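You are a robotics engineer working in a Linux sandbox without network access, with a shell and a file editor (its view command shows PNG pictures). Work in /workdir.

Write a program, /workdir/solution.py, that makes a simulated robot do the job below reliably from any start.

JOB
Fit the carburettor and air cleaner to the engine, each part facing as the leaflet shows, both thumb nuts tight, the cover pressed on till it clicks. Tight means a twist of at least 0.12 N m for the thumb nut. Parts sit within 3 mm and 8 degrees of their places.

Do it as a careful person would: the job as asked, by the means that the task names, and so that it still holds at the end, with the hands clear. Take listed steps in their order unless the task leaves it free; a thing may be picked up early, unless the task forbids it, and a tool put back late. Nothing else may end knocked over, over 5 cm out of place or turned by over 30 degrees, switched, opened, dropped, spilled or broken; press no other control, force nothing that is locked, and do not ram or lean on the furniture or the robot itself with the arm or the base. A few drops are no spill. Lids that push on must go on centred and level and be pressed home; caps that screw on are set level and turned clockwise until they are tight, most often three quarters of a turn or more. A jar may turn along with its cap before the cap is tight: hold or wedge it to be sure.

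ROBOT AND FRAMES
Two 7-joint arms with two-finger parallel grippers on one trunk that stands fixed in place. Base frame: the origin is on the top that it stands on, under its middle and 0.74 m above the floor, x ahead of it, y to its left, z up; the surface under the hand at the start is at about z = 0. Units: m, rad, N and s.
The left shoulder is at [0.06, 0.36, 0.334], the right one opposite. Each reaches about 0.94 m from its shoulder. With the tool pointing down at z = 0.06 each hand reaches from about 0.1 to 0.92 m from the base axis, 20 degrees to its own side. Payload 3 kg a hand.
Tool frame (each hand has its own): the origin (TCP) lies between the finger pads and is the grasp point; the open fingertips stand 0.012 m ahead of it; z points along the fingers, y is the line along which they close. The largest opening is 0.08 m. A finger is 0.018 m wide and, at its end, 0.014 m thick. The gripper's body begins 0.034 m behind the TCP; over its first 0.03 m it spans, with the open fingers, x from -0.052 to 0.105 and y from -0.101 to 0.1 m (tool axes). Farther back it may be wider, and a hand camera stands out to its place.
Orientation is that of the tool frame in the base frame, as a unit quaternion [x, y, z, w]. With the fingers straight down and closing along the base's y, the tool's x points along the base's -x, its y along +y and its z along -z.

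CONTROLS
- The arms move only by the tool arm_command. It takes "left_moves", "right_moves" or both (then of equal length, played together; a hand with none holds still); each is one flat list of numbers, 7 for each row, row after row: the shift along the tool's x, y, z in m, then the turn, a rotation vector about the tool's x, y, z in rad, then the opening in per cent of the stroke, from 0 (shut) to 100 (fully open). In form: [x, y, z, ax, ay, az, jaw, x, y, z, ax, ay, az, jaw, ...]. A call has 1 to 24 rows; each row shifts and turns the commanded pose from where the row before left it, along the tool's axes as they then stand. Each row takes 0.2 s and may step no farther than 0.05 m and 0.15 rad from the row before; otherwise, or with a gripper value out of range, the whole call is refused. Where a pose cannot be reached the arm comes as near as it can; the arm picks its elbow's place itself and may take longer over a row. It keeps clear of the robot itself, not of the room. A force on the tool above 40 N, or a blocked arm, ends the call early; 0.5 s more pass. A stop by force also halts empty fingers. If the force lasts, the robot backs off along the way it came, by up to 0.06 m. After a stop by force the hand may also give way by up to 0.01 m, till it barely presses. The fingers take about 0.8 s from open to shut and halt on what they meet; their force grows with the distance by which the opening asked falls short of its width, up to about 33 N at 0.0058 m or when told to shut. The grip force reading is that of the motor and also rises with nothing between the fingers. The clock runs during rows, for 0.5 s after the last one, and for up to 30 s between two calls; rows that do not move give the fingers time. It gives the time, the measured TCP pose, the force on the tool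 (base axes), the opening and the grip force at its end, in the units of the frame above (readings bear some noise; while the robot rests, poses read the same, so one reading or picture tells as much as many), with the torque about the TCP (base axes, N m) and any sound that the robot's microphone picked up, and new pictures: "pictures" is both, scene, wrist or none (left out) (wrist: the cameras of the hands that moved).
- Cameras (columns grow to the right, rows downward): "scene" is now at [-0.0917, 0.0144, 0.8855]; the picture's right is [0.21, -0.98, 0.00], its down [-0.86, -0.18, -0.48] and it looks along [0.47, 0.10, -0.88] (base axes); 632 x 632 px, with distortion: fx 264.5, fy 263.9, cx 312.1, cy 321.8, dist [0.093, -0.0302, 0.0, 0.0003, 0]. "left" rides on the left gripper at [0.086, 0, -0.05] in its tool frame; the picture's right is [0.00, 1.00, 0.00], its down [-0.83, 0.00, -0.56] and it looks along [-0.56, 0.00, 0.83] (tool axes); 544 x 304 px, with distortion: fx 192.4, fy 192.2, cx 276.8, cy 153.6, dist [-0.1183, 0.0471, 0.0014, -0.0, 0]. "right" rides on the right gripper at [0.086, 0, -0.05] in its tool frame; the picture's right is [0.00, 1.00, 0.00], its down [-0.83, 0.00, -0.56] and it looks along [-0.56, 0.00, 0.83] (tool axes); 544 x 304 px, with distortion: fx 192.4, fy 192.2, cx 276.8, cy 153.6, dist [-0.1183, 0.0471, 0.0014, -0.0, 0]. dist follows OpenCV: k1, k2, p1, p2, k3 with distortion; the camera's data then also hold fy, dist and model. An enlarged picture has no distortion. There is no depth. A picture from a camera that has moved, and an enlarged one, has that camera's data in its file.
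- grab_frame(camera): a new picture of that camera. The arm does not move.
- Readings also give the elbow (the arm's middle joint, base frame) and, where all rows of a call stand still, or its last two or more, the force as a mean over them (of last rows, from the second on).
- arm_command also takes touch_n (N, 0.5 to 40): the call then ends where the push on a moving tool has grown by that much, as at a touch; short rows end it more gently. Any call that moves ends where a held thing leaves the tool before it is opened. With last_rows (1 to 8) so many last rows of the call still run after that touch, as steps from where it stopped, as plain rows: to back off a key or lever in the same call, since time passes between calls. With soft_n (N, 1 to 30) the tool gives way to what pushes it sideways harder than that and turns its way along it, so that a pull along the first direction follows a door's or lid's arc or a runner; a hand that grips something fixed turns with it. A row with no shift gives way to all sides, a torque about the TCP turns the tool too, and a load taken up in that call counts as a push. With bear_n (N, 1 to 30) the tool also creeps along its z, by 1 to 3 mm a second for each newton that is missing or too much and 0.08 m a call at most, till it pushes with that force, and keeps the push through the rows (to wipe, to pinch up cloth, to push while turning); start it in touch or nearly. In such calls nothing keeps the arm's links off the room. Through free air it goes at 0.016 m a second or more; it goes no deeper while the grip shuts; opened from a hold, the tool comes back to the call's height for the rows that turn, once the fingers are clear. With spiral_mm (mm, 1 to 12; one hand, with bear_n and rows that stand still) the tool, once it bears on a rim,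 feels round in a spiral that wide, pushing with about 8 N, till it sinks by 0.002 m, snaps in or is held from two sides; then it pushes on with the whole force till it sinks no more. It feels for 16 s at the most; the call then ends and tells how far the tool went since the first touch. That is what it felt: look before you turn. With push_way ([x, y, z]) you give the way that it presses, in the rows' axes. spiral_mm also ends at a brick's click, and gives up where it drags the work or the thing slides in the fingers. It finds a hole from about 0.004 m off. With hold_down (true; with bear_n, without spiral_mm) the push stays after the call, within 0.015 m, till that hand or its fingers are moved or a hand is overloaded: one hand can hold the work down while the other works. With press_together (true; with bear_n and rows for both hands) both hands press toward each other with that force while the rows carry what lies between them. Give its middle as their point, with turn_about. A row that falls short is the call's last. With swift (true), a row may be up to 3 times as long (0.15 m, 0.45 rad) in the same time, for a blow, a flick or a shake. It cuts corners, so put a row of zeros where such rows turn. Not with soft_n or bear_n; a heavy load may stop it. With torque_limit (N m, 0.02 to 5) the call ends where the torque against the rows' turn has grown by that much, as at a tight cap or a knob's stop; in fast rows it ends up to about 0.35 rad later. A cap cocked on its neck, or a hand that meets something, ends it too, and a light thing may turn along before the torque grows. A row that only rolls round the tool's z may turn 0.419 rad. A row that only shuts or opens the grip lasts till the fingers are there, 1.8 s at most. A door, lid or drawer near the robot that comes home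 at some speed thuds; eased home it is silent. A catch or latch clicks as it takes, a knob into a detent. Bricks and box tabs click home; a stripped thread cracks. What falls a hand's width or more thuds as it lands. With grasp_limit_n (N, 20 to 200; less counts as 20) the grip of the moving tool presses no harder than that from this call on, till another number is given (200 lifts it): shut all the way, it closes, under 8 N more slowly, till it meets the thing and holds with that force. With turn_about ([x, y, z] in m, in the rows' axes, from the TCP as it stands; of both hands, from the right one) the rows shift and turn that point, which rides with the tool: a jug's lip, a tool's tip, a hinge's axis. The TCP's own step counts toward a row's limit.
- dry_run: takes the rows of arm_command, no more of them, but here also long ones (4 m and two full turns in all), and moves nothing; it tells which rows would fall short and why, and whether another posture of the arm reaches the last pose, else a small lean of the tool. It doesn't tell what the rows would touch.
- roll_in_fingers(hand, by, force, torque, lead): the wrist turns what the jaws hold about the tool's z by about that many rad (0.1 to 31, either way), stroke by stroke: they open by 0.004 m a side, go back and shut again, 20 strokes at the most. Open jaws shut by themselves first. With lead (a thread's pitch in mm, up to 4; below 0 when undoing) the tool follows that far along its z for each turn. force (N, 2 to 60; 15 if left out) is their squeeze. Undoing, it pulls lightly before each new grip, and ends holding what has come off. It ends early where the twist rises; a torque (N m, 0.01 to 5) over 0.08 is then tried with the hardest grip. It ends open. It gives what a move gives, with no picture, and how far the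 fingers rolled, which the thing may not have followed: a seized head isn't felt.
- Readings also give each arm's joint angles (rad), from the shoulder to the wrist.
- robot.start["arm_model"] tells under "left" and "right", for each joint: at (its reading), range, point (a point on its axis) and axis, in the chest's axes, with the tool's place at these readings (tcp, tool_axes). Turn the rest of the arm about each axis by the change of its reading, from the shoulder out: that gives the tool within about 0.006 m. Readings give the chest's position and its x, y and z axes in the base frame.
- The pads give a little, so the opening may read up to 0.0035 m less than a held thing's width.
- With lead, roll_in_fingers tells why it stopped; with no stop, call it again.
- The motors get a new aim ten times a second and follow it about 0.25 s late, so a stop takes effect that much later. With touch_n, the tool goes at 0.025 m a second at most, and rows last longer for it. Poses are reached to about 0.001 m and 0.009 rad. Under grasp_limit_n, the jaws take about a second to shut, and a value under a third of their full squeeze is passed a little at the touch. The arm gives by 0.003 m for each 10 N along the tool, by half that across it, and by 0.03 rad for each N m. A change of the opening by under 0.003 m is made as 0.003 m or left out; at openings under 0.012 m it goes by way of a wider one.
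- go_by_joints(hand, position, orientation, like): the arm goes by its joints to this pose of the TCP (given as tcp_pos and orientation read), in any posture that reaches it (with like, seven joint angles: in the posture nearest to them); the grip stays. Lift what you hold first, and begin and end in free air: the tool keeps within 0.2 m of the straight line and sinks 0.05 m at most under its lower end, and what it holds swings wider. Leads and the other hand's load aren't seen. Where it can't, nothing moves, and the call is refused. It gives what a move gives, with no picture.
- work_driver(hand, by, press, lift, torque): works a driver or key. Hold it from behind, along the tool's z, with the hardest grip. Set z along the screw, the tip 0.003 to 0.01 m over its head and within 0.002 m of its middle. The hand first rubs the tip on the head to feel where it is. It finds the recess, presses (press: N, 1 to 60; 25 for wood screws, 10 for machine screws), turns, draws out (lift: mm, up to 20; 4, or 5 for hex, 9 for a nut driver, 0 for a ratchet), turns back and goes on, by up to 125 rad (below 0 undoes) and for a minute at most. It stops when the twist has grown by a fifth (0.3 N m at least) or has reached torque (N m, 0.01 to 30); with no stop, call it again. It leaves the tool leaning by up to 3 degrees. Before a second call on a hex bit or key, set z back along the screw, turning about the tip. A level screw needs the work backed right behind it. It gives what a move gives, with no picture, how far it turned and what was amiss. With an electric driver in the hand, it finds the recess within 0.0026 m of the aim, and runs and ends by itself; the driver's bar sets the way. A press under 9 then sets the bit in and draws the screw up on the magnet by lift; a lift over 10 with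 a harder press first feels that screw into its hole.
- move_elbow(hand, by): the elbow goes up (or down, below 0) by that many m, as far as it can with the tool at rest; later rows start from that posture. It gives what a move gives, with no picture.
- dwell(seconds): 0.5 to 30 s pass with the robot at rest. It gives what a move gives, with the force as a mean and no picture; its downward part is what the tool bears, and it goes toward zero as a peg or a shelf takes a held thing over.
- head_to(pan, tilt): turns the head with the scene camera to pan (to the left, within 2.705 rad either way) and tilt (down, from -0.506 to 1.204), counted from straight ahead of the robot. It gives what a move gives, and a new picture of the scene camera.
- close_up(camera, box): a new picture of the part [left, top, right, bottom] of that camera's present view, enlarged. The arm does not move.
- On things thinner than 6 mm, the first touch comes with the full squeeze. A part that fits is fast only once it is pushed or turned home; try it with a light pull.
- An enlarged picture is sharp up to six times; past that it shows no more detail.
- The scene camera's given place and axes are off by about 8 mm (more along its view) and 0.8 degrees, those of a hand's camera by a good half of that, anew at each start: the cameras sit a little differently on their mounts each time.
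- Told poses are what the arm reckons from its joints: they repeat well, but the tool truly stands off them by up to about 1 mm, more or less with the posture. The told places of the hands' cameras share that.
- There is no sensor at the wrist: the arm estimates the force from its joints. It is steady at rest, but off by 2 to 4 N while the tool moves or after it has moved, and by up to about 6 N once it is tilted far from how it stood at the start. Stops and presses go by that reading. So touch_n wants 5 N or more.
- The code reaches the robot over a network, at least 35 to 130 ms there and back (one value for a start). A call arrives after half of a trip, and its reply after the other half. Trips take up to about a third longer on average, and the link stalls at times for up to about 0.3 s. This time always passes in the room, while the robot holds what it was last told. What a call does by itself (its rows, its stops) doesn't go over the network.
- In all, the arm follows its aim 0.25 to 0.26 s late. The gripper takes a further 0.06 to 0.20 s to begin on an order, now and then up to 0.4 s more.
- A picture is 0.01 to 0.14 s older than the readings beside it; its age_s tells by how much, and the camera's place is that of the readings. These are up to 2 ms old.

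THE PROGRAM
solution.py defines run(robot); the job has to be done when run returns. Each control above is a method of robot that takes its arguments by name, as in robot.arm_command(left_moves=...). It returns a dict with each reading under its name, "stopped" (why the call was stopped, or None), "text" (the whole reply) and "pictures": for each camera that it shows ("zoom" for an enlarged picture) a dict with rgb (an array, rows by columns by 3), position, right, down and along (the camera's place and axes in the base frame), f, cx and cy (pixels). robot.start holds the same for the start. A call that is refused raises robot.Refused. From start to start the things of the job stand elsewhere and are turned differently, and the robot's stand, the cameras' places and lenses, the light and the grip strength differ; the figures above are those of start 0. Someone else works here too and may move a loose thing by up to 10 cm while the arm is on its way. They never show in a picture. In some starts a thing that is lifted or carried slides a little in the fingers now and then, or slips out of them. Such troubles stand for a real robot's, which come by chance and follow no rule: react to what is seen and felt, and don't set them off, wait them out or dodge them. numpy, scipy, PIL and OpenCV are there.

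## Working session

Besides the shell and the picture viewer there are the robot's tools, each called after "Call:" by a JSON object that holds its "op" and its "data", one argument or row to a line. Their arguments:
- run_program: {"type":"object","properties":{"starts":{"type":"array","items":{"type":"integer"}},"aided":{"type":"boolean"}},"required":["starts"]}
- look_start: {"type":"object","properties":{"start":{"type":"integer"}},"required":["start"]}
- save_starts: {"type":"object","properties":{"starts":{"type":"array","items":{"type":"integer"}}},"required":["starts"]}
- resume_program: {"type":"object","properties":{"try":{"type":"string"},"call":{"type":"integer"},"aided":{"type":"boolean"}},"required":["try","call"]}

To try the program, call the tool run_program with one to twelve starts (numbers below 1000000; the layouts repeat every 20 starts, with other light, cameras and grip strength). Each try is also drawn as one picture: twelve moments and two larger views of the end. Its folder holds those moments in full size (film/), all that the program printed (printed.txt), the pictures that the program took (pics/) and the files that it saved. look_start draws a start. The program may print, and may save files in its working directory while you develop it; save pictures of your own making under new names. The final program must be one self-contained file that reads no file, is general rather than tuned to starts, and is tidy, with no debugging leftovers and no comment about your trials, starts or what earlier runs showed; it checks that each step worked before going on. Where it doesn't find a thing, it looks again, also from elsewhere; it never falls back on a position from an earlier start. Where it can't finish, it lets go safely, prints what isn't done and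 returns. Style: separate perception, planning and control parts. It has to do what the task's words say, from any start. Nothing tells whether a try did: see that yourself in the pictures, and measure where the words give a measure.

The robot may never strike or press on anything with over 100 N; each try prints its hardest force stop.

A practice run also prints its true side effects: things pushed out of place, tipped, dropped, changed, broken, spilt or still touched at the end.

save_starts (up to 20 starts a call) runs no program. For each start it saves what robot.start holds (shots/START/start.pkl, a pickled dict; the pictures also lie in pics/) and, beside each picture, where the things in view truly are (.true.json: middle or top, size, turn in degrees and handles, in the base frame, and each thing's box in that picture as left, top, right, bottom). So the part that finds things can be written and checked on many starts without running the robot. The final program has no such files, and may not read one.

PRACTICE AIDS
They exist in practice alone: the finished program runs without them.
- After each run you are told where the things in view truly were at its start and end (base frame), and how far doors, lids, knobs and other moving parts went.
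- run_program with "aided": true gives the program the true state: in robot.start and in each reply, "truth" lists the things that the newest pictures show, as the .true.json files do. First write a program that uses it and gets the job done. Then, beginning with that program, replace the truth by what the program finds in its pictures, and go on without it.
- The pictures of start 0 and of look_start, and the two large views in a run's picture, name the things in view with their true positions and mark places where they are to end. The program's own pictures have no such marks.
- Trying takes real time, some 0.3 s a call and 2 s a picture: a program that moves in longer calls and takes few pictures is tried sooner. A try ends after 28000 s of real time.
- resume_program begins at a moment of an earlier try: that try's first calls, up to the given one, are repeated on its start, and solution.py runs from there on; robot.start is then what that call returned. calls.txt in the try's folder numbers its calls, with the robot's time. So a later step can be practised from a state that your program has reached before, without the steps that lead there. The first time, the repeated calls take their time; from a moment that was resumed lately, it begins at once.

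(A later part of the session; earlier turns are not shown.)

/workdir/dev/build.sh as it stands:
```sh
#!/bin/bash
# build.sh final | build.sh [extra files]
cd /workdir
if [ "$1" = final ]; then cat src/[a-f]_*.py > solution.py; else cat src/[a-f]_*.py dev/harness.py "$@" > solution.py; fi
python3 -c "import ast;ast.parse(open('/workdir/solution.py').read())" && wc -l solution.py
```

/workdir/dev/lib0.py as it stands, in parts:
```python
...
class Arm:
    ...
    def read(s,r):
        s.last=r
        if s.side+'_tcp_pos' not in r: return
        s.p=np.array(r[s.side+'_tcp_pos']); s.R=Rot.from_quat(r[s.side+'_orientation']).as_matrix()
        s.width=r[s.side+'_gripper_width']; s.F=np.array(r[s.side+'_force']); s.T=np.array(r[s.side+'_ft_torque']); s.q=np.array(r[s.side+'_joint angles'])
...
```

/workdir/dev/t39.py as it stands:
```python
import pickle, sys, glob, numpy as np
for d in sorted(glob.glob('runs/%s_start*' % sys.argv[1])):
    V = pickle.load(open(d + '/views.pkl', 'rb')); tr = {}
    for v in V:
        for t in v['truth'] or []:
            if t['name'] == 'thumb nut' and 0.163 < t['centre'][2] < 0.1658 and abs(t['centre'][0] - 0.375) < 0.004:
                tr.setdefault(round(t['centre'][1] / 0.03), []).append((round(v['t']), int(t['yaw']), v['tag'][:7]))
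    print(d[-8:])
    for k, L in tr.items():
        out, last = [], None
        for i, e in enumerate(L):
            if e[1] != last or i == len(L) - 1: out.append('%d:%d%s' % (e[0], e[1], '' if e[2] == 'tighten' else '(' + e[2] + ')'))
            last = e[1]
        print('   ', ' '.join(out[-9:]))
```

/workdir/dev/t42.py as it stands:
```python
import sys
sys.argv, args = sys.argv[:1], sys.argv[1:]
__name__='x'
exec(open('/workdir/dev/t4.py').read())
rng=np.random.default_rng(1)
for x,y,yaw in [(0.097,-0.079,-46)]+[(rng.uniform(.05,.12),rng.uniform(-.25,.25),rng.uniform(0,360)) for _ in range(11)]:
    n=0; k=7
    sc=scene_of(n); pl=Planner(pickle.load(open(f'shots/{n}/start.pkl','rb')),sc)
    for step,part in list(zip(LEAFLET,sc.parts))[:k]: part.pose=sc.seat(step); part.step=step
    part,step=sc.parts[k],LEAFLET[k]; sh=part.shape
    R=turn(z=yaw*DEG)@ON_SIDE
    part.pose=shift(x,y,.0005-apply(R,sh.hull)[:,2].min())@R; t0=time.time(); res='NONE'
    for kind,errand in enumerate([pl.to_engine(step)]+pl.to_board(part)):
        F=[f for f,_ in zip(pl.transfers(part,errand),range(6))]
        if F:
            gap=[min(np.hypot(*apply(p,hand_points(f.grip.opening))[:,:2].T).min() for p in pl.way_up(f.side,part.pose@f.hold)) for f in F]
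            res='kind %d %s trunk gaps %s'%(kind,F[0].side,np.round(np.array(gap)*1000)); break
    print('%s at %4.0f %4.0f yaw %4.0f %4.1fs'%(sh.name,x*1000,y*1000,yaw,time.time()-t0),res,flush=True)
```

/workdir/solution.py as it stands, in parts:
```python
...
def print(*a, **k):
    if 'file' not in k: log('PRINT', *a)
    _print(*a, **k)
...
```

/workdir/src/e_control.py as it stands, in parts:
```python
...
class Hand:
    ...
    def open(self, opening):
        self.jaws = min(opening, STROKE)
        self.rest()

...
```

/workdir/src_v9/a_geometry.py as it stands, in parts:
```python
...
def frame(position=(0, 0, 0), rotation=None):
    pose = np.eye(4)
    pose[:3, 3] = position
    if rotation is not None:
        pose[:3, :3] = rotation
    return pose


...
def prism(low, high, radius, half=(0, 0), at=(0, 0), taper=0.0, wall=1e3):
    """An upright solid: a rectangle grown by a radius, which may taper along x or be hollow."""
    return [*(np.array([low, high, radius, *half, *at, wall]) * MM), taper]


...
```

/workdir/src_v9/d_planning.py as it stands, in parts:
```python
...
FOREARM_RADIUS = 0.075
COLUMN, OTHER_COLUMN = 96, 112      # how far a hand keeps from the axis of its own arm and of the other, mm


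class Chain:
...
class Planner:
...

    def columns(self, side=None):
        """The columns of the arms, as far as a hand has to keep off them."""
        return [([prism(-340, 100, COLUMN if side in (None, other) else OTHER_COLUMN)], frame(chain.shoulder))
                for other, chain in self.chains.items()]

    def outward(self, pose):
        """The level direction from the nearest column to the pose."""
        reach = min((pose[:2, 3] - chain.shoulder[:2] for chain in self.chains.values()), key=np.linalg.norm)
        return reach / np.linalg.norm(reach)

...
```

```bash
cd /workdir && (timeout 280 python3 dev/t4.py 0 1 2 3 4 5 6 7 8 9 > /tmp/before_a.txt 2>&1 & timeout 280 python3 dev/t4.py 10 11 12 13 14 15 16 17 18 > /tmp/before_b.txt 2>&1; wait) ; python3 - <<'E'
p='src/d_planning.py'; s=open(p).read()
s=s.replace("""COLUMN, OTHER_COLUMN = 96, 112      # how far a hand keeps from the axis of its own arm and of the other, mm
""","""COLUMN, OTHER_COLUMN = 96, 112      # how far a hand keeps from the axis of its own arm and of the other, mm
MAST = ([prism(0, 900, 35)], np.eye(4))             # carries the head
""")
old=s[s.index("    def columns(self"):s.index("    def outward")]
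new='''    def columns(self, side=None):
        """The columns of the arms and the mast, as far as a hand has to keep off them."""
        return [([prism(-340, 100, COLUMN if side in (None, other) else OTHER_COLUMN)], frame(chain.shoulder))
                for other, chain in self.chains.items()] + [MAST]

'''
s=s.replace(old,new)
open(p,'w').write(s)
E
(timeout 280 python3 dev/t4.py 0 1 2 3 4 5 6 7 8 9 > /tmp/after_a.txt 2>&1 & timeout 280 python3 dev/t4.py 10 11 12 13 14 15 16 17 18 > /tmp/after_b.txt 2>&1; wait); head -5 /tmp/before_a.txt; wc -l /tmp/before_?.txt /tmp/after_?.txt; for k in a b; do diff <(sed -E 's/ +[0-9.]+ ?s\b//g' /tmp/before_$k.txt) <(sed -E 's/ +[0-9.]+ ?s\b//g' /tmp/after_$k.txt) | head -20; done
```

```text
layout 0
  gasket            0.3s kind 0 right ang   0 relpitch   0 tilt  0 cost 1.91+0.08 drop  5 back   5 [ 1.2  0.6 -0.1  1.2  0.   1.3 -0.4] 
  insulator block   1.2s kind 1 left  ang  27 relpitch  60 tilt 40 cost 4.14+0.13 drop  7 back  86 [-1.8  0.6  2.2  2.5 -0.8  1.8  0.2] [415. 490.  10.]
  baffle plate      0.3s kind 0 left  ang  90 relpitch  12 tilt 12 cost 1.35+0.33 drop 13 back  26 [-0.6 -0.5  0.1  2.7 -0.1  1.2 -0.5] 
  gasket            0.3s kind 0 left  ang   0 relpitch  22 tilt 22 cost 1.58+0.55 drop 31 back  55 [-0.2 -0.6  0.   2.8  0.4  1.1  1.2] 
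  120 /tmp/before_a.txt
  108 /tmp/before_b.txt
  120 /tmp/after_a.txt
  108 /tmp/after_b.txt
  456 total
63c63
<   insulator block kind 0 right ang   0 relpitch   0 tilt 18 cost 1.51+0.11 drop  0 back  13 [ 1.9 -0.4 -0.5  2.5 -0.6  1.  -1. ] 
---
>   insulator block kind 0 right ang  27 relpitch   0 tilt 18 cost 1.49+0.42 drop 20 back   8 [ 1.7 -0.3 -0.4  2.5 -0.5  1.  -1.5] 
```

```bash
cd /workdir && timeout 500 python3 dev/t42.py
```

```text
thumb nut at   97  -79 yaw  -46  4.0s kind 3 left trunk gaps [70. 79. 79. 87. 87. 45.]
thumb nut at   86  225 yaw   52  1.0s kind 1 left trunk gaps [106.]
thumb nut at  116  -94 yaw  152  3.6s kind 1 left trunk gaps [45. 45.]
thumb nut at  108  -45 yaw  198  5.6s kind 3 left trunk gaps [49. 57. 46. 62. 62. 68.]
thumb nut at   52  127 yaw  194  7.5s NONE
thumb nut at   73  144 yaw  109  5.2s kind 3 right trunk gaps [68. 68. 83. 83. 83. 83.]
thumb nut at   82 -183 yaw  145  4.0s kind 3 left trunk gaps [65. 78. 65. 78. 78. 78.]
thumb nut at   64 -119 yaw  270  4.1s kind 3 left trunk gaps [47. 45. 53. 53. 59. 59.]
thumb nut at   70   -7 yaw  353  3.0s kind 3 left trunk gaps [41. 41. 41. 41. 50. 50.]
thumb nut at  117  112 yaw  195  6.7s kind 3 right trunk gaps [ 53.  91.  50.  54. 108. 108.]
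thumb nut at   69 -170 yaw  349  5.0s NONE
thumb nut at   86 -192 yaw  224  5.1s NONE
```

```bash
cd /workdir && grep -n "^def prism" -A8 src/*.py; grep -n "^def block" -A6 src/*.py
```

```text
src/a_geometry.py:91:def prism(low, high, radius, half=(0, 0), at=(0, 0), taper=0.0, wall=1e3):
src/a_geometry.py-92-    """An upright solid: a rectangle grown by a radius, which may taper along x or be hollow."""
src/a_geometry.py-93-    return [*(np.array([low, high, radius, *half, *at, wall]) * MM), taper]
src/a_geometry.py-94-
src/a_geometry.py-95-
src/a_geometry.py-96-def block(xs, ys, zs, radius=1.0):
src/a_geometry.py-97-    """A box with rounded upright edges."""
src/a_geometry.py-98-    half = (np.ptp(xs) / 2 - radius, np.ptp(ys) / 2 - radius)
src/a_geometry.py-99-    return prism(*zs, radius, half, (np.mean(xs), np.mean(ys)))
src/a_geometry.py:96:def block(xs, ys, zs, radius=1.0):
src/a_geometry.py-97-    """A box with rounded upright edges."""
src/a_geometry.py-98-    half = (np.ptp(xs) / 2 - radius, np.ptp(ys) / 2 - radius)
src/a_geometry.py-99-    return prism(*zs, radius, half, (np.mean(xs), np.mean(ys)))
src/a_geometry.py-100-
src/a_geometry.py-101-
src/a_geometry.py-102-def clearance(solids, points):
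```

```bash
cd /workdir && python3 - <<'E'
p='src/d_planning.py'; s=open(p).read()
s=s.replace("MAST = ([prism(0, 900, 35)], np.eye(4))             # carries the head","MAST = ([prism(0, 120, 35), prism(120, 900, 25, at=(-30, 0))], np.eye(4))       # the head's foot and post")
open(p,'w').write(s)
E
(timeout 280 python3 dev/t4.py 0 1 2 3 4 5 6 7 8 9 > /tmp/after_a.txt 2>&1 & timeout 280 python3 dev/t4.py 10 11 12 13 14 15 16 17 18 > /tmp/after_b.txt 2>&1 & timeout 280 python3 dev/t42.py > /tmp/t42.txt; wait); for k in a b; do diff <(sed -E 's/ +[0-9.]+ ?s\b//g' /tmp/before_$k.txt) <(sed -E 's/ +[0-9.]+ ?s\b//g' /tmp/after_$k.txt) | head -20; done; cat /tmp/t42.txt; cp -r src src_v10; dev/build.sh; awk 'length>116' src/*.py | wc -l
```

```text
thumb nut at   97  -79 yaw  -46  8.1s kind 3 left trunk gaps [70. 79. 79. 35. 35. 87.]
thumb nut at   86  225 yaw   52  1.6s kind 1 left trunk gaps [106.]
thumb nut at  116  -94 yaw  152  6.9s kind 1 left trunk gaps [45. 45.]
thumb nut at  108  -45 yaw  198 10.0s kind 3 left trunk gaps [41. 49. 30. 57. 46. 62.]
thumb nut at   52  127 yaw  194  8.5s kind 3 right trunk gaps [35. 17. 27. 35. 17. 27.]
thumb nut at   73  144 yaw  109  8.5s kind 3 right trunk gaps [14. 14. 16. 16. 14. 14.]
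thumb nut at   82 -183 yaw  145  5.2s kind 2 left trunk gaps [36. 42. 38. 36. 42. 38.]
thumb nut at   64 -119 yaw  270  7.1s kind 3 left trunk gaps [42. 29. 47. 45. 53. 53.]
thumb nut at   70   -7 yaw  353  4.6s kind 3 left trunk gaps [41. 41. 41. 41. 50. 50.]
thumb nut at  117  112 yaw  195 11.0s kind 3 right trunk gaps [50. 53. 43. 38. 39. 40.]
thumb nut at   69 -170 yaw  349  3.7s kind 3 left trunk gaps [40. 32. 18. 40. 32. 18.]
thumb nut at   86 -192 yaw  224  4.1s kind 3 left trunk gaps [39. 39. 49. 49. 25. 19.]
2015 solution.py
0
```

Call:
{"op": "run_program", "data": {
  "starts": [137,145,146,150,155,160,165,166,167,168,169,170],
  "aided": true
}}

```text
start 137: the program ran to its end; ended at 627 s after 409 calls; force stops 1, the hardest at 41 N; side effects: none; picture: runs/038_start137/film.png
truly, at the start (base frame, m): intake gasket middle [0.29, 0.075, 0.02], turned -90.0 degrees; insulator block middle [0.176, 0.044, 0.008], turned 55.0 degrees; baffle plate middle [0.299, 0.265, 0.031], turned -90.0 degrees; intake gasket middle [0.37, 0.075, 0.02], turned -90.0 degrees; new carburettor middle [0.421, 0.219, 0.027], turned 78.0 degrees; filter base middle [0.465, -0.292, 0.017], turned -5.0 degrees; pleated element middle [0.491, -0.456, 0.026], turned 50.0 degrees; pre-filter sleeve middle [0.288, -0.29, 0.025], turned -90.0 degrees; thumb nut middle [0.233, -0.058, 0.019], turned 115.0 degrees; thumb nut middle [0.178, -0.143, 0.009], turned -46.0 degrees; filter cover middle [0.249, -0.465, 0.037], turned -25.0 degrees; intake leaflet middle [0.649, -0.072, 0.133], turned -91.0 degrees; short engine middle [0.375, -0.095, 0.09], turned -90.0 degrees
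truly, at the end (base frame, m): filter base middle [0.375, -0.101, 0.16], turned 90.0 degrees; filter cover middle [0.375, -0.101, 0.185], turned 63.0 degrees; short engine middle [0.375, -0.095, 0.09], turned -90.0 degrees; intake kit board middle [0.375, -0.1, 0.01], turned -90.0 degrees; intake leaflet middle [0.649, -0.072, 0.133], turned -91.0 degrees; towel middle [0.338, 0.454, 0.022], its own corners [[0.307, 0.536, 0.003], [0.23, 0.459, 0.008], [0.449, 0.398, 0.003], [0.395, 0.524, 0.021]], 25% lying open
The carburettor and the air cleaner are fitted.

start 145: the program ran to its end; ended at 626 s after 426 calls; force stops 1, the hardest at 42 N; side effects: none; picture: runs/038_start145/film.png
truly, at the start (base frame, m): intake gasket middle [0.29, 0.075, 0.02], turned -90.0 degrees; insulator block middle [0.22, 0.06, 0.017], turned -25.0 degrees; baffle plate middle [0.299, 0.265, 0.031], turned -90.0 degrees; intake gasket middle [0.37, 0.075, 0.02], turned -90.0 degrees; new carburettor middle [0.38, 0.163, 0.027], turned 158.0 degrees; filter base middle [0.437, -0.295, 0.017], turned -90.0 degrees; pleated element middle [0.5, -0.462, 0.026], turned -45.0 degrees; pre-filter sleeve middle [0.288, -0.29, 0.025], turned -90.0 degrees; thumb nut middle [0.256, -0.016, 0.019], turned 81.0 degrees; thumb nut middle [0.207, -0.146, 0.009], turned -154.0 degrees; filter cover middle [0.255, -0.476, 0.036], turned 25.0 degrees; intake leaflet middle [0.644, -0.018, 0.133], turned -90.0 degrees
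truly, at the end (base frame, m): filter base middle [0.375, -0.1, 0.16], turned -90.0 degrees; filter cover middle [0.375, -0.1, 0.185], turned 149.0 degrees; short engine middle [0.375, -0.095, 0.09], turned -90.0 degrees; intake kit board middle [0.375, -0.1, 0.01], turned -90.0 degrees; intake leaflet middle [0.644, -0.018, 0.133], turned -90.0 degrees; towel middle [0.338, 0.454, 0.022], its own corners [[0.307, 0.536, 0.003], [0.23, 0.459, 0.008], [0.449, 0.398, 0.003], [0.395, 0.524, 0.021]], 25% lying open
baffle plate: it is no longer where it was
The carburettor and the air cleaner are fitted.

start 146: the program ran to its end; ended at 621 s after 408 calls; force stops 1, the hardest at 46 N; side effects: none; picture: runs/038_start146/film.png
truly, at the start (base frame, m): intake gasket middle [0.29, 0.225, 0.02], turned -90.0 degrees; insulator block middle [0.168, 0.203, 0.008], turned 176.0 degrees; baffle plate middle [0.299, 0.415, 0.031], turned -90.0 degrees; intake gasket middle [0.37, 0.225, 0.02], turned -90.0 degrees; new carburettor middle [0.46, 0.392, 0.027], turned -107.0 degrees; filter base middle [0.437, -0.145, 0.017], turned -90.0 degrees; pleated element middle [0.503, -0.282, 0.026], turned 12.0 degrees; pre-filter sleeve middle [0.288, -0.14, 0.025], turned -90.0 degrees; thumb nut middle [0.442, 0.271, 0.019], turned 10.0 degrees; thumb nut middle [0.18, 0.026, 0.009], turned 162.0 degrees; filter cover middle [0.27, -0.319, 0.038], turned -19.0 degrees; intake leaflet middle [0.652, 0.042, 0.133], turned -89.0 degrees; short engine middle [0.375, 0.055, 0.09], turned -90.0 degrees; intake kit board middle [0.375, 0.05, 0.01], turned -90.0 degrees; towel middle [0.338, 0.604, 0.022], its own corners [[0.307, 0.686, 0.003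], [0.23, 0.609, 0.008], [0.449, 0.548, 0.003], [0.395, 0.674, 0.021]], 25% lying open
truly, at the end (base frame, m): intake gasket middle [0.375, 0.051, 0.118], turned 90.0 degrees; new carburettor middle [0.369, 0.053, 0.136], turned -90.0 degrees; filter base middle [0.375, 0.05, 0.16], turned -90.0 degrees; pleated element middle [0.375, 0.05, 0.173], turned 55.0 degrees; thumb nut middle [0.375, 0.072, 0.165], turned -39.0 degrees; filter cover middle [0.375, 0.05, 0.185], turned 71.0 degrees; short engine middle [0.375, 0.055, 0.09], turned -90.0 degrees; intake kit board middle [0.375, 0.05, 0.01], turned -90.0 degrees; intake leaflet middle [0.652, 0.042, 0.133], turned -89.0 degrees; towel middle [0.338, 0.604, 0.022], its own corners [[0.307, 0.686, 0.003], [0.23, 0.609, 0.008], [0.449, 0.548, 0.003], [0.395, 0.674, 0.021]], 25% lying open
The carburettor and the air cleaner are fitted.

start 150: the program ran to its end; ended at 616 s after 408 calls; force stops 1, the hardest at 44 N; side effects: none; picture: runs/038_start150/film.png
truly, at the start (base frame, m): intake gasket middle [0.29, 0.325, 0.02], turned -90.0 degrees; insulator block middle [0.247, 0.443, 0.018], turned -173.0 degrees; baffle plate middle [0.299, 0.515, 0.031], turned -90.0 degrees; intake gasket middle [0.37, 0.325, 0.02], turned -90.0 degrees; new carburettor middle [0.444, 0.398, 0.027], turned 71.0 degrees; filter base middle [0.457, -0.045, 0.017], turned 1.0 degrees; pleated element middle [0.457, -0.217, 0.026], turned -147.0 degrees; pre-filter sleeve middle [0.288, -0.04, 0.025], turned -90.0 degrees; thumb nut middle [0.272, 0.252, 0.019], turned -76.0 degrees; thumb nut middle [0.27, 0.16, 0.019], turned -115.0 degrees; filter cover middle [0.195, -0.211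, 0.034], turned 136.0 degrees; intake leaflet middle [0.645, 0.227, 0.133], turned -90.0 degrees; short engine middle [0.375, 0.155, 0.09], turned -90.0 degrees; intake kit board middle [0.375, 0.15, 0.01], turned -90.0 degrees; towel middle [0.338, 0.704, 0.022], its own corners [[0.307, 0.786, 0.003], [0.23, 0.709, 0.008], [0.449, 0.648, 0.003], [0.395, 0.774, 0.021]], 25% lying open
truly, at the end (base frame, m): intake gasket middle [0.375, 0.149, 0.099], turned -90.0 degrees; insulator block middle [0.375, 0.15, 0.108], turned 90.0 degrees; baffle plate middle [0.375, 0.15, 0.128], turned -90.0 degrees; intake gasket middle [0.375, 0.15, 0.118], turned 89.0 degrees; new carburettor middle [0.368, 0.152, 0.136], turned -91.0 degrees; filter base middle [0.375, 0.15, 0.16], turned 89.0 degrees; thumb nut middle [0.375, 0.172, 0.165], turned 11.0 degrees; thumb nut middle [0.375, 0.128, 0.165], turned -37.0 degrees; filter cover middle [0.375, 0.15, 0.185], turned 99.0 degrees; short engine middle [0.375, 0.155, 0.09], turned -90.0 degrees; intake kit board middle [0.375, 0.15, 0.01], turned -90.0 degrees; intake leaflet middle [0.645, 0.227, 0.133], turned -90.0 degrees
The carburettor and the air cleaner are fitted.

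start 155: the program ran to its end; ended at 713 s after 474 calls; force stops 1, the hardest at 41 N; side effects: none; picture: runs/038_start155/film.png
truly, at the start (base frame, m): intake gasket middle [0.29, 0.225, 0.02], turned -90.0 degrees; insulator block middle [0.259, 0.327, 0.018], turned 37.0 degrees; baffle plate middle [0.299, 0.415, 0.031], turned -90.0 degrees; intake gasket middle [0.37, 0.225, 0.02], turned -90.0 degrees; new carburettor middle [0.488, 0.348, 0.027], turned -156.0 degrees; filter base middle [0.437, -0.145, 0.017], turned -90.0 degrees; pleated element middle [0.463, -0.307, 0.026], turned -172.0 degrees; pre-filter sleeve middle [0.288, -0.14, 0.025], turned -90.0 degrees; thumb nut middle [0.366, 0.37, 0.019], turned 46.0 degrees; thumb nut middle [0.247, 0.028, 0.019], turned -79.0 degrees; filter cover middle [0.238, -0.366, 0.034], turned 91.0 degrees; intake leaflet middle [0.64, 0.034, 0.133], turned -91.0 degrees; short engine middle [0.375, 0.055, 0.09], turned -90.0 degrees; intake kit board middle [0.375, 0.05, 0.01], turned -90.0 degrees; towel middle [0.338, 0.604, 0.022], its own corners [[0.307, 0.686, 0.003], [0.23, 0.609, 0.008], [0.449, 0.548, 0.003], [0.395, 0.674, 0.021]], 25% lying open
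truly, at the end (base frame, m): intake gasket middle [0.375, 0.05, 0.099], turned -90.0 degrees; baffle plate middle [0.374, 0.05, 0.128], turned -89.0 degrees; intake gasket middle [0.375, 0.05, 0.118], turned -90.0 degrees; new carburettor middle [0.369, 0.052, 0.136], turned -90.0 degrees; filter base middle [0.375, 0.05, 0.16], turned -92.0 degrees; thumb nut middle [0.375, 0.072, 0.165], turned -46.0 degrees; filter cover middle [0.375, 0.05, 0.185], turned -178.0 degrees; short engine middle [0.375, 0.055, 0.09], turned -90.0 degrees; intake kit board middle [0.375, 0.05, 0.01], turned -90.0 degrees; intake leaflet middle [0.64, 0.034, 0.133], turned -91.0 degrees; towel middle [0.338, 0.604, 0.022], its own corners [[0.307, 0.686, 0.003], [0.23, 0.609, 0.008], [0.449, 0.548, 0.003], [0.395, 0.674, 0.021]], 25% lying open
insulator block: it needs a fresh grip
insulator block: it lies otherwise than it seemed
insulator block: it lies otherwise than it seemed
filter element: it is no longer where it was
filter cover: the arm fell short
filter cover: the arm fell short
The carburettor and the air cleaner are fitted.

start 160: the program ran to its end; ended at 654 s after 467 calls; force stops 1, the hardest at 40 N; side effects: none; picture: runs/038_start160/film.png
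truly, at the start (base frame, m): intake gasket middle [0.29, 0.325, 0.02], turned -90.0 degrees; baffle plate middle [0.299, 0.515, 0.031], turned -90.0 degrees; intake gasket middle [0.37, 0.325, 0.02], turned -90.0 degrees; new carburettor middle [0.456, 0.409, 0.027], turned 158.0 degrees; filter base middle [0.437, -0.045, 0.017], turned -90.0 degrees; pleated element middle [0.458, -0.244, 0.026], turned -144.0 degrees; pre-filter sleeve middle [0.288, -0.04, 0.025], turned -90.0 degrees; thumb nut middle [0.206, 0.206, 0.008], turned -90.0 degrees; thumb nut middle [0.185, 0.012, 0.009], turned -80.0 degrees; filter cover middle [0.224, -0.217, 0.035], turned 141.0 degrees; intake leaflet middle [0.643, 0.186, 0.133], turned -89.0 degrees; short engine middle [0.375, 0.155, 0.09], turned -90.0 degrees; intake kit board middle [0.375, 0.15, 0.01], turned -90.0 degrees; towel middle [0.338, 0.704, 0.022], its own corners [[0.307, 0.786, 0.003], [0.23, 0.709, 0.008], [0.449, 0.648, 0.003], [0.395, 0.774, 0.021]], 25% lying open
truly, at the end (base frame, m): baffle plate middle [0.374, 0.15, 0.128], turned -90.0 degrees; intake gasket middle [0.375, 0.15, 0.099], turned 90.0 degrees; new carburettor middle [0.369, 0.152, 0.136], turned -90.0 degrees; filter base middle [0.376, 0.15, 0.16], turned -90.0 degrees; filter cover middle [0.376, 0.15, 0.185], turned 97.0 degrees; short engine middle [0.375, 0.155, 0.09], turned -90.0 degrees; intake kit board middle [0.375, 0.15, 0.01], turned -90.0 degrees; intake leaflet middle [0.643, 0.186, 0.133], turned -89.0 degrees
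insulator block: the insulator block had to be laid out afresh
thumb nut: the thumb nut had to be laid out afresh
thumb nut: the thumb nut had to be laid out afresh
The carburettor and the air cleaner are fitted.

start 165: the program ran to its end; ended at 577 s after 417 calls; force stops 1, the hardest at 48 N; side effects: none; picture: runs/038_start165/film.png
truly, at the start (base frame, m): intake gasket middle [0.29, 0.075, 0.02], turned -90.0 degrees; insulator block middle [0.22, 0.06, 0.017], turned -25.0 degrees; baffle plate middle [0.299, 0.265, 0.031], turned -90.0 degrees; intake gasket middle [0.37, 0.075, 0.02], turned -90.0 degrees; new carburettor middle [0.38, 0.163, 0.027], turned 158.0 degrees; filter base middle [0.437, -0.295, 0.017], turned -90.0 degrees; pleated element middle [0.5, -0.462, 0.026], turned -45.0 degrees; pre-filter sleeve middle [0.288, -0.29, 0.025], turned -90.0 degrees; thumb nut middle [0.256, -0.016, 0.019], turned 81.0 degrees; thumb nut middle [0.207, -0.146, 0.009], turned -154.0 degrees; filter cover middle [0.255, -0.476, 0.036], turned 25.0 degrees; intake leaflet middle [0.644, -0.018, 0.133], turned -90.0 degrees; short engine middle [0.375, -0.095, 0.09], turned -90.0 degrees; intake kit board middle [0.375, -0.1, 0.01], turned -90.0 degrees
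truly, at the end (base frame, m): intake gasket middle [0.375, -0.099, 0.118], turned -90.0 degrees; new carburettor middle [0.369, -0.097, 0.136], turned -90.0 degrees; filter base middle [0.375, -0.099, 0.16], turned -90.0 degrees; pleated element middle [0.375, -0.1, 0.173], turned 5.0 degrees; filter cover middle [0.375, -0.099, 0.185], turned 114.0 degrees; short engine middle [0.375, -0.095, 0.09], turned -90.0 degrees; intake kit board middle [0.375, -0.1, 0.01], turned -90.0 degrees; intake leaflet middle [0.646, -0.017, 0.133], turned -90.0 degrees; towel middle [0.338, 0.454, 0.022], its own corners [[0.307, 0.536, 0.003], [0.23, 0.459, 0.008], [0.449, 0.398, 0.003], [0.395, 0.524, 0.021]], 25% lying open
filter base: stopped in row 5 (right hand): the held thing left the tool
The carburettor and the air cleaner are fitted.

start 166: the program ran to its end; ended at 638 s after 457 calls; force stops 1, the hardest at 42 N; side effects: none; picture: runs/038_start166/film.png
truly, at the start (base frame, m): intake gasket middle [0.29, 0.225, 0.02], turned -90.0 degrees; insulator block middle [0.168, 0.203, 0.008], turned 176.0 degrees; baffle plate middle [0.299, 0.415, 0.031], turned -90.0 degrees; intake gasket middle [0.37, 0.225, 0.02], turned -90.0 degrees; new carburettor middle [0.46, 0.392, 0.027], turned -107.0 degrees; filter base middle [0.437, -0.145, 0.017], turned -90.0 degrees; pleated element middle [0.503, -0.282, 0.026], turned 12.0 degrees; pre-filter sleeve middle [0.288, -0.14, 0.025], turned -90.0 degrees; thumb nut middle [0.442, 0.271, 0.019], turned 10.0 degrees; thumb nut middle [0.18, 0.026, 0.009], turned 162.0 degrees; filter cover middle [0.27, -0.319, 0.038], turned -19.0 degrees; intake leaflet middle [0.652, 0.042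, 0.133], turned -89.0 degrees; towel middle [0.338, 0.604, 0.022], its own corners [[0.307, 0.686, 0.003], [0.23, 0.609, 0.008], [0.449, 0.548, 0.003], [0.395, 0.674, 0.021]], 25% lying open; short engine middle [0.375, 0.055, 0.09], turned -90.0 degrees; intake kit board middle [0.375, 0.05, 0.01], turned -90.0 degrees
truly, at the end (base frame, m): new carburettor middle [0.369, 0.052, 0.136], turned -90.0 degrees; filter base middle [0.376, 0.05, 0.16], turned -90.0 degrees; thumb nut middle [0.375, 0.072, 0.165], turned -56.0 degrees; filter cover middle [0.376, 0.05, 0.185], turned 71.0 degrees; short engine middle [0.375, 0.055, 0.09], turned -90.0 degrees; intake kit board middle [0.375, 0.05, 0.01], turned -90.0 degrees; intake leaflet middle [0.652, 0.042, 0.133], turned -89.0 degrees; towel middle [0.338, 0.604, 0.022], its own corners [[0.307, 0.686, 0.003], [0.23, 0.609, 0.008], [0.449, 0.548, 0.003], [0.395, 0.674, 0.021]], 25% lying open
carburettor: it is no longer where it was
filter base: stopped (right hand): the held thing left the tool
filter cover: stopped in row 1 (right hand): the held thing left the tool
The carburettor and the air cleaner are fitted.

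start 167: the program ran to its end; ended at 628 s after 406 calls; force stops 1, the hardest at 44 N; side effects: none; picture: runs/038_start167/film.png
truly, at the start (base frame, m): intake gasket middle [0.29, 0.125, 0.02], turned -90.0 degrees; insulator block middle [0.21, 0.156, 0.014], turned 140.0 degrees; baffle plate middle [0.299, 0.315, 0.031], turned -90.0 degrees; intake gasket middle [0.37, 0.125, 0.02], turned -90.0 degrees; new carburettor middle [0.395, 0.346, 0.027], turned 25.0 degrees; filter base middle [0.437, -0.245, 0.017], turned -90.0 degrees; pleated element middle [0.489, -0.398, 0.026], turned 141.0 degrees; pre-filter sleeve middle [0.288, -0.24, 0.025], turned -90.0 degrees; thumb nut middle [0.33, 0.222, 0.019], turned -81.0 degrees; thumb nut middle [0.26, -0.151, 0.019], turned 40.0 degrees; filter cover middle [0.299, -0.407, 0.038], turned 83.0 degrees; intake leaflet middle [0.646, -0.044, 0.133], turned -88.0 degrees; short engine middle [0.375, -0.045, 0.09], turned -90.0 degrees
truly, at the end (base frame, m): filter base middle [0.376, -0.05, 0.16], turned -90.0 degrees; filter cover middle [0.376, -0.05, 0.185], turned 173.0 degrees; short engine middle [0.375, -0.045, 0.09], turned -90.0 degrees; intake kit board middle [0.375, -0.05, 0.01], turned -90.0 degrees; intake leaflet middle [0.646, -0.044, 0.133], turned -88.0 degrees; towel middle [0.338, 0.504, 0.022], its own corners [[0.307, 0.586, 0.003], [0.23, 0.509, 0.008], [0.449, 0.448, 0.003], [0.395, 0.574, 0.021]], 25% lying open
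The carburettor and the air cleaner are fitted.

start 168: the program ran to its end; ended at 606 s after 462 calls; force stops 0; side effects: none; picture: runs/038_start168/film.png
truly, at the start (base frame, m): intake gasket middle [0.29, 0.225, 0.02], turned -90.0 degrees; insulator block middle [0.212, 0.394, 0.015], turned 47.0 degrees; baffle plate middle [0.299, 0.415, 0.031], turned -90.0 degrees; intake gasket middle [0.37, 0.225, 0.02], turned -90.0 degrees; new carburettor middle [0.475, 0.379, 0.027], turned 83.0 degrees; filter base middle [0.437, -0.145, 0.017], turned -90.0 degrees; pleated element middle [0.509, -0.349, 0.024], turned 54.0 degrees; pre-filter sleeve middle [0.288, -0.14, 0.025], turned -90.0 degrees; thumb nut middle [0.41, 0.362, 0.019], turned -158.0 degrees; thumb nut middle [0.208, 0.064, 0.009], turned 29.0 degrees; filter cover middle [0.256, -0.322, 0.037], turned 150.0 degrees; intake leaflet middle [0.641, 0.075, 0.133], turned -91.0 degrees; short engine middle [0.375, 0.055, 0.09], turned -90.0 degrees; intake kit board middle [0.375, 0.05, 0.01], turned -90.0 degrees; towel middle [0.338, 0.604, 0.022], its own corners [[0.307, 0.686, 0.003], [0.23, 0.609, 0.008], [0.449, 0.548, 0.003], [0.395, 0.674, 0.021]], 25% lying open
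truly, at the end (base frame, m): intake gasket middle [0.375, 0.05, 0.118], turned -90.0 degrees; new carburettor middle [0.368, 0.052, 0.136], turned -90.0 degrees; filter base middle [0.375, 0.05, 0.16], turned -91.0 degrees; thumb nut middle [0.375, 0.072, 0.165], turned 149.0 degrees; filter cover middle [0.375, 0.05, 0.185], turned -167.0 degrees; short engine middle [0.375, 0.055, 0.09], turned -90.0 degrees; intake kit board middle [0.375, 0.05, 0.01], turned -90.0 degrees; intake leaflet middle [0.641, 0.075, 0.133], turned -91.0 degrees; towel middle [0.338, 0.604, 0.022], its own corners [[0.307, 0.686, 0.003], [0.23, 0.609, 0.008], [0.449, 0.548, 0.003], [0.395, 0.674, 0.021]], 25% lying open
insulator block: the insulator block had to be laid out afresh
The carburettor and the air cleaner are fitted.

start 169: the program ran to its end; ended at 727 s after 458 calls; force stops 1, the hardest at 44 N; side effects: none; picture: runs/038_start169/film.png
truly, at the start (base frame, m): intake gasket middle [0.29, 0.225, 0.02], turned -90.0 degrees; insulator block middle [0.214, 0.257, 0.015], turned -21.0 degrees; baffle plate middle [0.299, 0.415, 0.031], turned -90.0 degrees; intake gasket middle [0.37, 0.225, 0.02], turned -90.0 degrees; new carburettor middle [0.48, 0.317, 0.027], turned 7.0 degrees; filter base middle [0.437, -0.145, 0.017], turned -90.0 degrees; pleated element middle [0.521, -0.345, 0.023], turned -138.0 degrees; pre-filter sleeve middle [0.288, -0.14, 0.025], turned -90.0 degrees; thumb nut middle [0.234, 0.151, 0.019], turned -140.0 degrees; thumb nut middle [0.205, 0.017, 0.009], turned 17.0 degrees; filter cover middle [0.236, -0.322, 0.036], turned -93.0 degrees; intake leaflet middle [0.648, 0.045, 0.133], turned -90.0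 degrees; short engine middle [0.375, 0.055, 0.09], turned -90.0 degrees; intake kit board middle [0.375, 0.05, 0.01], turned -90.0 degrees
truly, at the end (base frame, m): new carburettor middle [0.369, 0.053, 0.136], turned -90.0 degrees; filter base middle [0.376, 0.05, 0.16], turned -90.0 degrees; pleated element middle [0.376, 0.05, 0.173], turned -1.0 degrees; filter cover middle [0.375, 0.05, 0.185], turned -50.0 degrees; short engine middle [0.375, 0.055, 0.09], turned -90.0 degrees; intake kit board middle [0.375, 0.05, 0.01], turned -90.0 degrees; intake leaflet middle [0.648, 0.045, 0.133], turned -90.0 degrees; towel middle [0.338, 0.604, 0.022], its own corners [[0.307, 0.686, 0.003], [0.23, 0.609, 0.008], [0.449, 0.548, 0.003], [0.395, 0.674, 0.021]], 25% lying open
insulator block: stopped in row 4 (right hand): the held thing left the tool
filter base: stopped (right hand): the held thing left the tool
The carburettor and the air cleaner are fitted.

start 170: the program ran to its end; ended at 596 s after 400 calls; force stops 1, the hardest at 42 N; side effects: none; picture: runs/038_start170/film.png
truly, at the start (base frame, m): intake gasket middle [0.29, 0.325, 0.02], turned -90.0 degrees; insulator block middle [0.247, 0.443, 0.018], turned -173.0 degrees; baffle plate middle [0.299, 0.515, 0.031], turned -90.0 degrees; intake gasket middle [0.37, 0.325, 0.02], turned -90.0 degrees; new carburettor middle [0.444, 0.398, 0.027], turned 71.0 degrees; filter base middle [0.457, -0.045, 0.017], turned 1.0 degrees; pleated element middle [0.457, -0.217, 0.026], turned -147.0 degrees; pre-filter sleeve middle [0.288, -0.04, 0.025], turned -90.0 degrees; thumb nut middle [0.272, 0.252, 0.019], turned -76.0 degrees; thumb nut middle [0.27,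 0.16, 0.019], turned -115.0 degrees; filter cover middle [0.195, -0.211, 0.034], turned 136.0 degrees; intake leaflet middle [0.645, 0.227, 0.133], turned -90.0 degrees; short engine middle [0.375, 0.155, 0.09], turned -90.0 degrees; intake kit board middle [0.375, 0.15, 0.01], turned -90.0 degrees
truly, at the end (base frame, m): intake gasket middle [0.376, 0.15, 0.118], turned -91.0 degrees; insulator block middle [0.376, 0.151, 0.108], turned 90.0 degrees; baffle plate middle [0.374, 0.15, 0.128], turned -91.0 degrees; intake gasket middle [0.375, 0.15, 0.099], turned 90.0 degrees; new carburettor middle [0.369, 0.153, 0.136], turned -91.0 degrees; filter base middle [0.376, 0.151, 0.16], turned 90.0 degrees; pleated element middle [0.376, 0.151, 0.173], turned -147.0 degrees; pre-filter sleeve middle [0.376, 0.151, 0.172], turned -87.0 degrees; thumb nut middle [0.375, 0.172, 0.165], turned 3.0 degrees; thumb nut middle [0.375, 0.128, 0.165], turned -36.0 degrees; filter cover middle [0.376, 0.151, 0.185], turned 102.0 degrees; short engine middle [0.375, 0.155, 0.09], turned -90.0 degrees; intake kit board middle [0.375, 0.15, 0.01], turned -90.0 degrees; intake leaflet middle [0.645, 0.227, 0.133], turned -90.0 degrees
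The carburettor and the air cleaner are fitted.
```

```bash
cd /workdir && dev/build.sh final && cp solution.py solution_final_v10.bak && python3 dev/t39.py 038 && for d in runs/038_start*; do echo $d $(grep "grasp_limit_n': 200" $d/log.txt | grep " arm 2 " | sed 's/.* g \([0-9]*\) .*/\1/' | tr '\n' ' ') $(grep -c "heard: snap" $d/log.txt); done; python3 dev/t33.py 038 | tail -20
```

```text
1920 solution.py
start137
    325:66 331:23 337:22 394:19(close_i) 627:19(sight_s)
    479:0 486:-46 546:-48(close_i) 627:-48(sight_s)
start145
    334:159 340:113 352:112 402:109(close_i) 626:109(sight_s)
    483:32 490:-12 550:-14(close_i) 626:-14(sight_s)
start146
    305:157 311:114 317:113 386:109(close_i) 621:109(sight_s)
    466:6 472:-37 544:-39(close_i) 621:-39(sight_s)
start150
    317:30 323:-34 329:-35 382:-37(close_i) 616:-37(sight_s)
    465:43 471:13 477:12 530:11(close_i) 616:11(sight_s)
start155
    365:-132 371:-168 383:-169 434:-172(close_i) 713:-172(sight_s)
    517:-15 523:-43 529:-44 589:-46(close_i) 713:-46(sight_s)
start160
    415:52 421:-5 427:-6 654:-6(sight_s)
    539:-40 545:-100 551:-101 654:-101(sight_s)
start165
    344:33 350:-46 567:-46(sight_s)
    456:151 462:109 567:109(sight_s)
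start166
    378:169 384:98 390:97 397:96 491:97 638:97(sight_s)
    504:24 510:-55 522:-56 638:-56(sight_s)
start167
    330:-178 336:120 342:119 349:117 395:113(close_i) 627:113(sight_s)
    478:-73 484:-137 546:-138(close_i) 627:-138(sight_s)
start168
    380:164 386:113 392:112 398:111 606:111(sight_s)
    495:-140 501:150 514:149 606:149(sight_s)
start169
    411:151 417:92 423:91 429:90 483:86(close_i) 727:86(sight_s)
    570:-97 576:-155 643:-157(close_i) 727:-157(sight_s)
start170
    352:23 358:-33 364:-35 370:-36 389:-37(close_i) 474:-36 480:-37 506:-36(close_i) 596:-36(sight_s)
    474:62 480:4 487:3 596:3(sight_s)
runs/038_start137 30 30 30 30 30 30 30 30 1
runs/038_start145 30 30 30 30 30 30 30 30 1
runs/038_start146 28 28 28 28 29 28 28 28 1
runs/038_start150 30 30 30 29 30 30 30 30 1
runs/038_start155 29 28 30 29 29 29 29 29 29 1
runs/038_start160 45 45 45 45 45 45 45 44 45 45 44 1
runs/038_start165 37 37 37 37 37 38 37 37 37 1
runs/038_start166 41 41 41 41 41 41 41 41 41 41 1
runs/038_start167 31 31 31 31 31 31 31 31 1
runs/038_start168 44 44 44 44 44 44 44 44 44 1
runs/038_start169 30 30 30 30 30 30 30 30 30 30 1
runs/038_start170 36 36 36 36 36 36 36 36 1
('intake gasket', 118) 12 max |xyz| 1.0 tilt 0 yaw 1
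('intake gasket', 99) 12 max |xyz| 1.0 tilt 0 yaw 1
('insulator block', 107) 12 max |xyz| 1.7 tilt 0 yaw 0
('baffle plate', 127.5) 12 max |xyz| 1.5 tilt 0 yaw 1
('new carburettor', 136) 12 max |xyz| 1.1 tilt 0 yaw 1
('filter base', 160) 12 max |xyz| 1.4 tilt 0 yaw 2
('thumb nut', -1) 12 max |xyz| 0.0 tilt 0 yaw 0
('thumb nut', 1) 12 max |xyz| 0.0 tilt 0 yaw 0
('pleated element', 173) 12 max |xyz| 1.4 tilt 0 yaw 0
('pre-filter sleeve', 172) 12 max |xyz| 1.4 tilt 0 yaw 0
('filter cover', 185) 12 max |xyz| 1.4 tilt 0 yaw 0
```

```bash
cd /workdir && grep -n "fell short" -B7 -A3 runs/038_start155/log.txt | cut -c1-260 | head -60; grep -n "snap" -B3 -A4 runs/038_start168/log.txt | cut -c1-240
```

```text
534- 660.3 #434 r arm 12 {'touch_n': 11.0} p [ 249.9 -361.8   87.7] F [0.2 0.9 0.9] w 51.5 g 0 q [ 1.1 -0.5 -1.3  3.  -0.8  1.   0.2] 
535- 660.3    v138 close_in track filter cover sup 0.93 col 0.95 [ 238.  -365.9   34. ] tilt 5.5 yaw -1.0 ERR [ 0.   0.1 -0. ] true tilt 6 yaw 91.0
536- 660.3    v138 <genexpr> refine filter cover sup 0.93 col 0.95 [ 238.  -366.1   34.1] tilt 5.5 yaw -0.5 ERR [-0.  -0.1  0.1] true tilt 6 yaw 91.0
537- 660.3    v138 <genexpr> refine filter cover sup 0.94 col 0.95 [ 238.  -366.1   34.1] tilt 5.5 yaw -1.2 ERR [-0.  -0.1  0.1] true tilt 6 yaw 91.0
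538- 660.3    v138 close_in settle filter cover sup 0.94 col 0.95 [ 238.  -366.1   34.1] tilt 5.5 yaw -1.2 ERR [-0.  -0.1  0.1] true tilt 6 yaw 91.0
539- 661.5 #436 r arm 2  p [ 248.1 -362.8   83.1] F [0.3 1.6 0.5] w 51.5 g 0 q [ 1.1 -0.4 -1.3  3.  -0.8  0.9  0.2] 
540- 662.5 #437 r arm 5 {'touch_n': 7.0} p [ 246.9 -362.7   81.3] F [0.5 1.7 0.2] w 51.5 g 0 q [ 1.1 -0.4 -1.3  3.  -0.8  0.9  0.2] right hand out of reach, approached as far as the arm can: row 2 (row 2: the arm would meet the robot's body; short by 0.004 m a
541: 662.5 PRINT filter cover: the arm fell short
542- 663.9 #438 r arm 4  p [ 271.8 -351.1  136.3] F [-0.9  0.1 -1.7] w 51.5 g 0 q [ 1.  -0.6 -1.1  3.  -0.7  1.2  0.2] 
543- 665.6 #439 r arm 6  p [ 389.  -345.4  300. ] F [-1.4  0.4 -1.9] w 51.5 g 0 q [ 1.2 -0.6 -0.9  2.4 -0.5  1.6  0. ] 
544- 665.6 PLAN filter cover right angle 0 relpitch 32 tilt 27 cost 3.56 [ 1.4 -0.9 -1.1  2.4 -0.6  1.7  0.2]
--
548- 672.4 #444 r arm 11 {'touch_n': 11.0} p [ 250.1 -361.6   86.5] F [-0.2  0.4 -0.2] w 51.5 g 0 q [ 1.1 -0.4 -1.2  3.  -0.8  0.9  0.1] 
549- 672.4    v140 close_in track filter cover sup 0.95 col 0.94 [ 238.2 -365.8   33.8] tilt 5.6 yaw -1.7 ERR [ 0.2  0.2 -0.2] true tilt 6 yaw 91.0
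550- 672.4    v140 <genexpr> refine filter cover sup 0.94 col 0.95 [ 238.2 -366.    34. ] tilt 5.5 yaw -1.4 ERR [0.2 0.  0. ] true tilt 6 yaw 91.0
551- 672.4    v140 <genexpr> refine filter cover sup 0.97 col 0.94 [ 238.2 -365.9   34. ] tilt 5.5 yaw 0.2 ERR [0.2 0.1 0. ] true tilt 6 yaw 91.0
552- 672.4    v140 close_in settle filter cover sup 0.97 col 0.94 [ 238.2 -365.9   34. ] tilt 5.5 yaw 0.2 ERR [0.2 0.1 0. ] true tilt 6 yaw 91.0
553- 673.6 #446 r arm 2  p [ 247.9 -362.8   81.9] F [ 0.2  0.1 -0.2] w 51.5 g 0 q [ 1.1 -0.4 -1.3  3.  -0.8  0.9  0.1] 
554- 674.6 #447 r arm 4 {'touch_n': 7.0} p [ 246.1 -364.1   79.2] F [ 1.2  1.3 -0.4] w 51.5 g 0 q [ 1.1 -0.4 -1.3  3.  -0.8  0.9  0.1] right hand out of reach, approached as far as the arm can: row 2 (row 2: the arm would meet the robot's body; short by 0.005 
555: 674.6 PRINT filter cover: the arm fell short
556- 676.0 #448 r arm 4  p [ 272.5 -350.9  135.9] F [-1.  -1.2 -1.3] w 51.5 g 0 q [ 1.  -0.6 -1.1  3.  -0.7  1.2  0.2] 
557- 677.9 #449 r arm 6  p [ 389.9 -346.6  300.2] F [-0.3  0.  -1.7] w 51.5 g 0 q [ 1.2 -0.6 -0.9  2.5 -0.5  1.6  0. ] 
558- 677.9 PLAN filter cover right angle 0 relpitch 32 tilt 29 cost 2.41 [-1.3 -0.7  1.1  2.4  0.5  1.7 -0.6]
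552- 596.6 #455 r arm 1  p [375.2  53.2 253.6] F [-1.  -0.6 -2.8] w 34.2 g 44 q [ 1.   0.3  0.   1.8 -0.2  1.5 -0.3] 
553- 598.2 #456 r arm 5 {'touch_n': 11.0} p [375.2  53.2 242.1] F [-1.9 -0.4 -2.9] w 34.2 g 44 q [ 1.   0.3  0.   1.8 -0.2  1.5 -0.3] 
554- 600.3 #457 r arm 6 {'touch_n': 11.0} p [375.8  53.9 217.5] F [-1.7 -1.6 -0.6] w 34.2 g 43 q [ 1.   0.4  0.   1.8 -0.2  1.5 -0.3] stopped in row 6 (right hand): the force on the tool changed by as much as was asked; the commanded pose n
555: 602.7 #458 r arm 11 {'touch_n': 38.0} p [376.   54.  213.5] F [-1.1  0.5 -7.8] w 34.2 g 44 q [ 1.   0.4  0.   1.8 -0.2  1.5 -0.3] heard: snap | stopped in row 9 (right hand): the force on the tool changed by as much as was asked; the c
556- 604.2 #459 r arm 2  p [376.   54.  213.5] F [-1.9 -1.  -2.1] w 43.1 g 0 q [ 1.   0.4  0.   1.8 -0.2  1.5 -0.3] 
557- 605.6 #460 r arm 4  p [375.5  53.2 285.3] F [-1.1  0.4 -0.4] w 43.1 g 0 q [ 1.   0.3  0.   1.8 -0.2  1.6 -0.3] 
558- 606.4 #461 r arm 1  p [375.8  53.2 314.1] F [-0.8 -0.8 -1.6] w 43.1 g 0 q [ 1.   0.3  0.   1.7 -0.2  1.7 -0.3] 
559- 606.4    v174 <genexpr> refine filter cover sup 0.99 col 0.86 [375.3  49.5 185.8] tilt 0.0 yaw -90.1 ERR [ 0.3 -0.5  0.8] true tilt 0 yaw -167.0
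```

```bash
cd /workdir && sed -n 1,30p solution.py; grep -n -i "truth\|open(\|pickle\|debug\|todo\|trial\|layout\|\bstarts\b\|earlier" solution.py | grep -v "hand.open(\|self.open(\|def open(" ; python3 -m pyflakes solution.py 2>&1 | head; python3 - <<'E'
import ast,re,collections
s=open('/workdir/solution.py').read(); t=ast.parse(s)
names=[n.name for n in ast.walk(t) if isinstance(n,(ast.FunctionDef,ast.ClassDef))]+[x.id for n in t.body if isinstance(n,ast.Assign) for tg in n.targets for x in ast.walk(tg) if isinstance(x,ast.Name)]
print('used once:',[n for n in set(names) if len(re.findall(r'\b'+n+r'\b',s))<2])
E
grep -n "print(" solution.py
```

```text
"""Fit a carburettor and an air cleaner to a small engine.

The sections are: geometry, the catalogue of the kit, perception, planning,
control, and the job that ties them together. Poses are 4 x 4 matrices in
metres; the catalogue's dimensions are written in millimetres.
"""
from dataclasses import dataclass, field, replace
from functools import lru_cache, partial
from itertools import product
from typing import Callable

import cv2
import numpy as np
from numpy.lib.stride_tricks import sliding_window_view
from scipy.optimize import least_squares
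from scipy.spatial.transform import Rotation

MM = 1e-3
DEG = np.pi / 180


# =============================================================================
# Geometry
# =============================================================================

def frame(position=(0, 0, 0), rotation=None):
    pose = np.eye(4)
    pose[:3, 3] = position
    if rotation is not None:
        pose[:3, :3] = rotation
116:def runs_into(solids, starts, ways, margin, rounds):
118:    met, run = np.zeros(len(starts), bool), np.full(len(starts), 1 * MM)
120:        room = clearance(solids, starts + ways * run[:, None]) - margin
python3.13: No module named pyflakes
used once: ['__post_init__']
1456:                print(f'{name}: {setback}')
1475:                print(f'While clearing the hand: {why}.')
1918:        print(f'Stopped: {why}. Not fitted: {left}.')
1920:        print('The carburettor and the air cleaner are fitted.')
```

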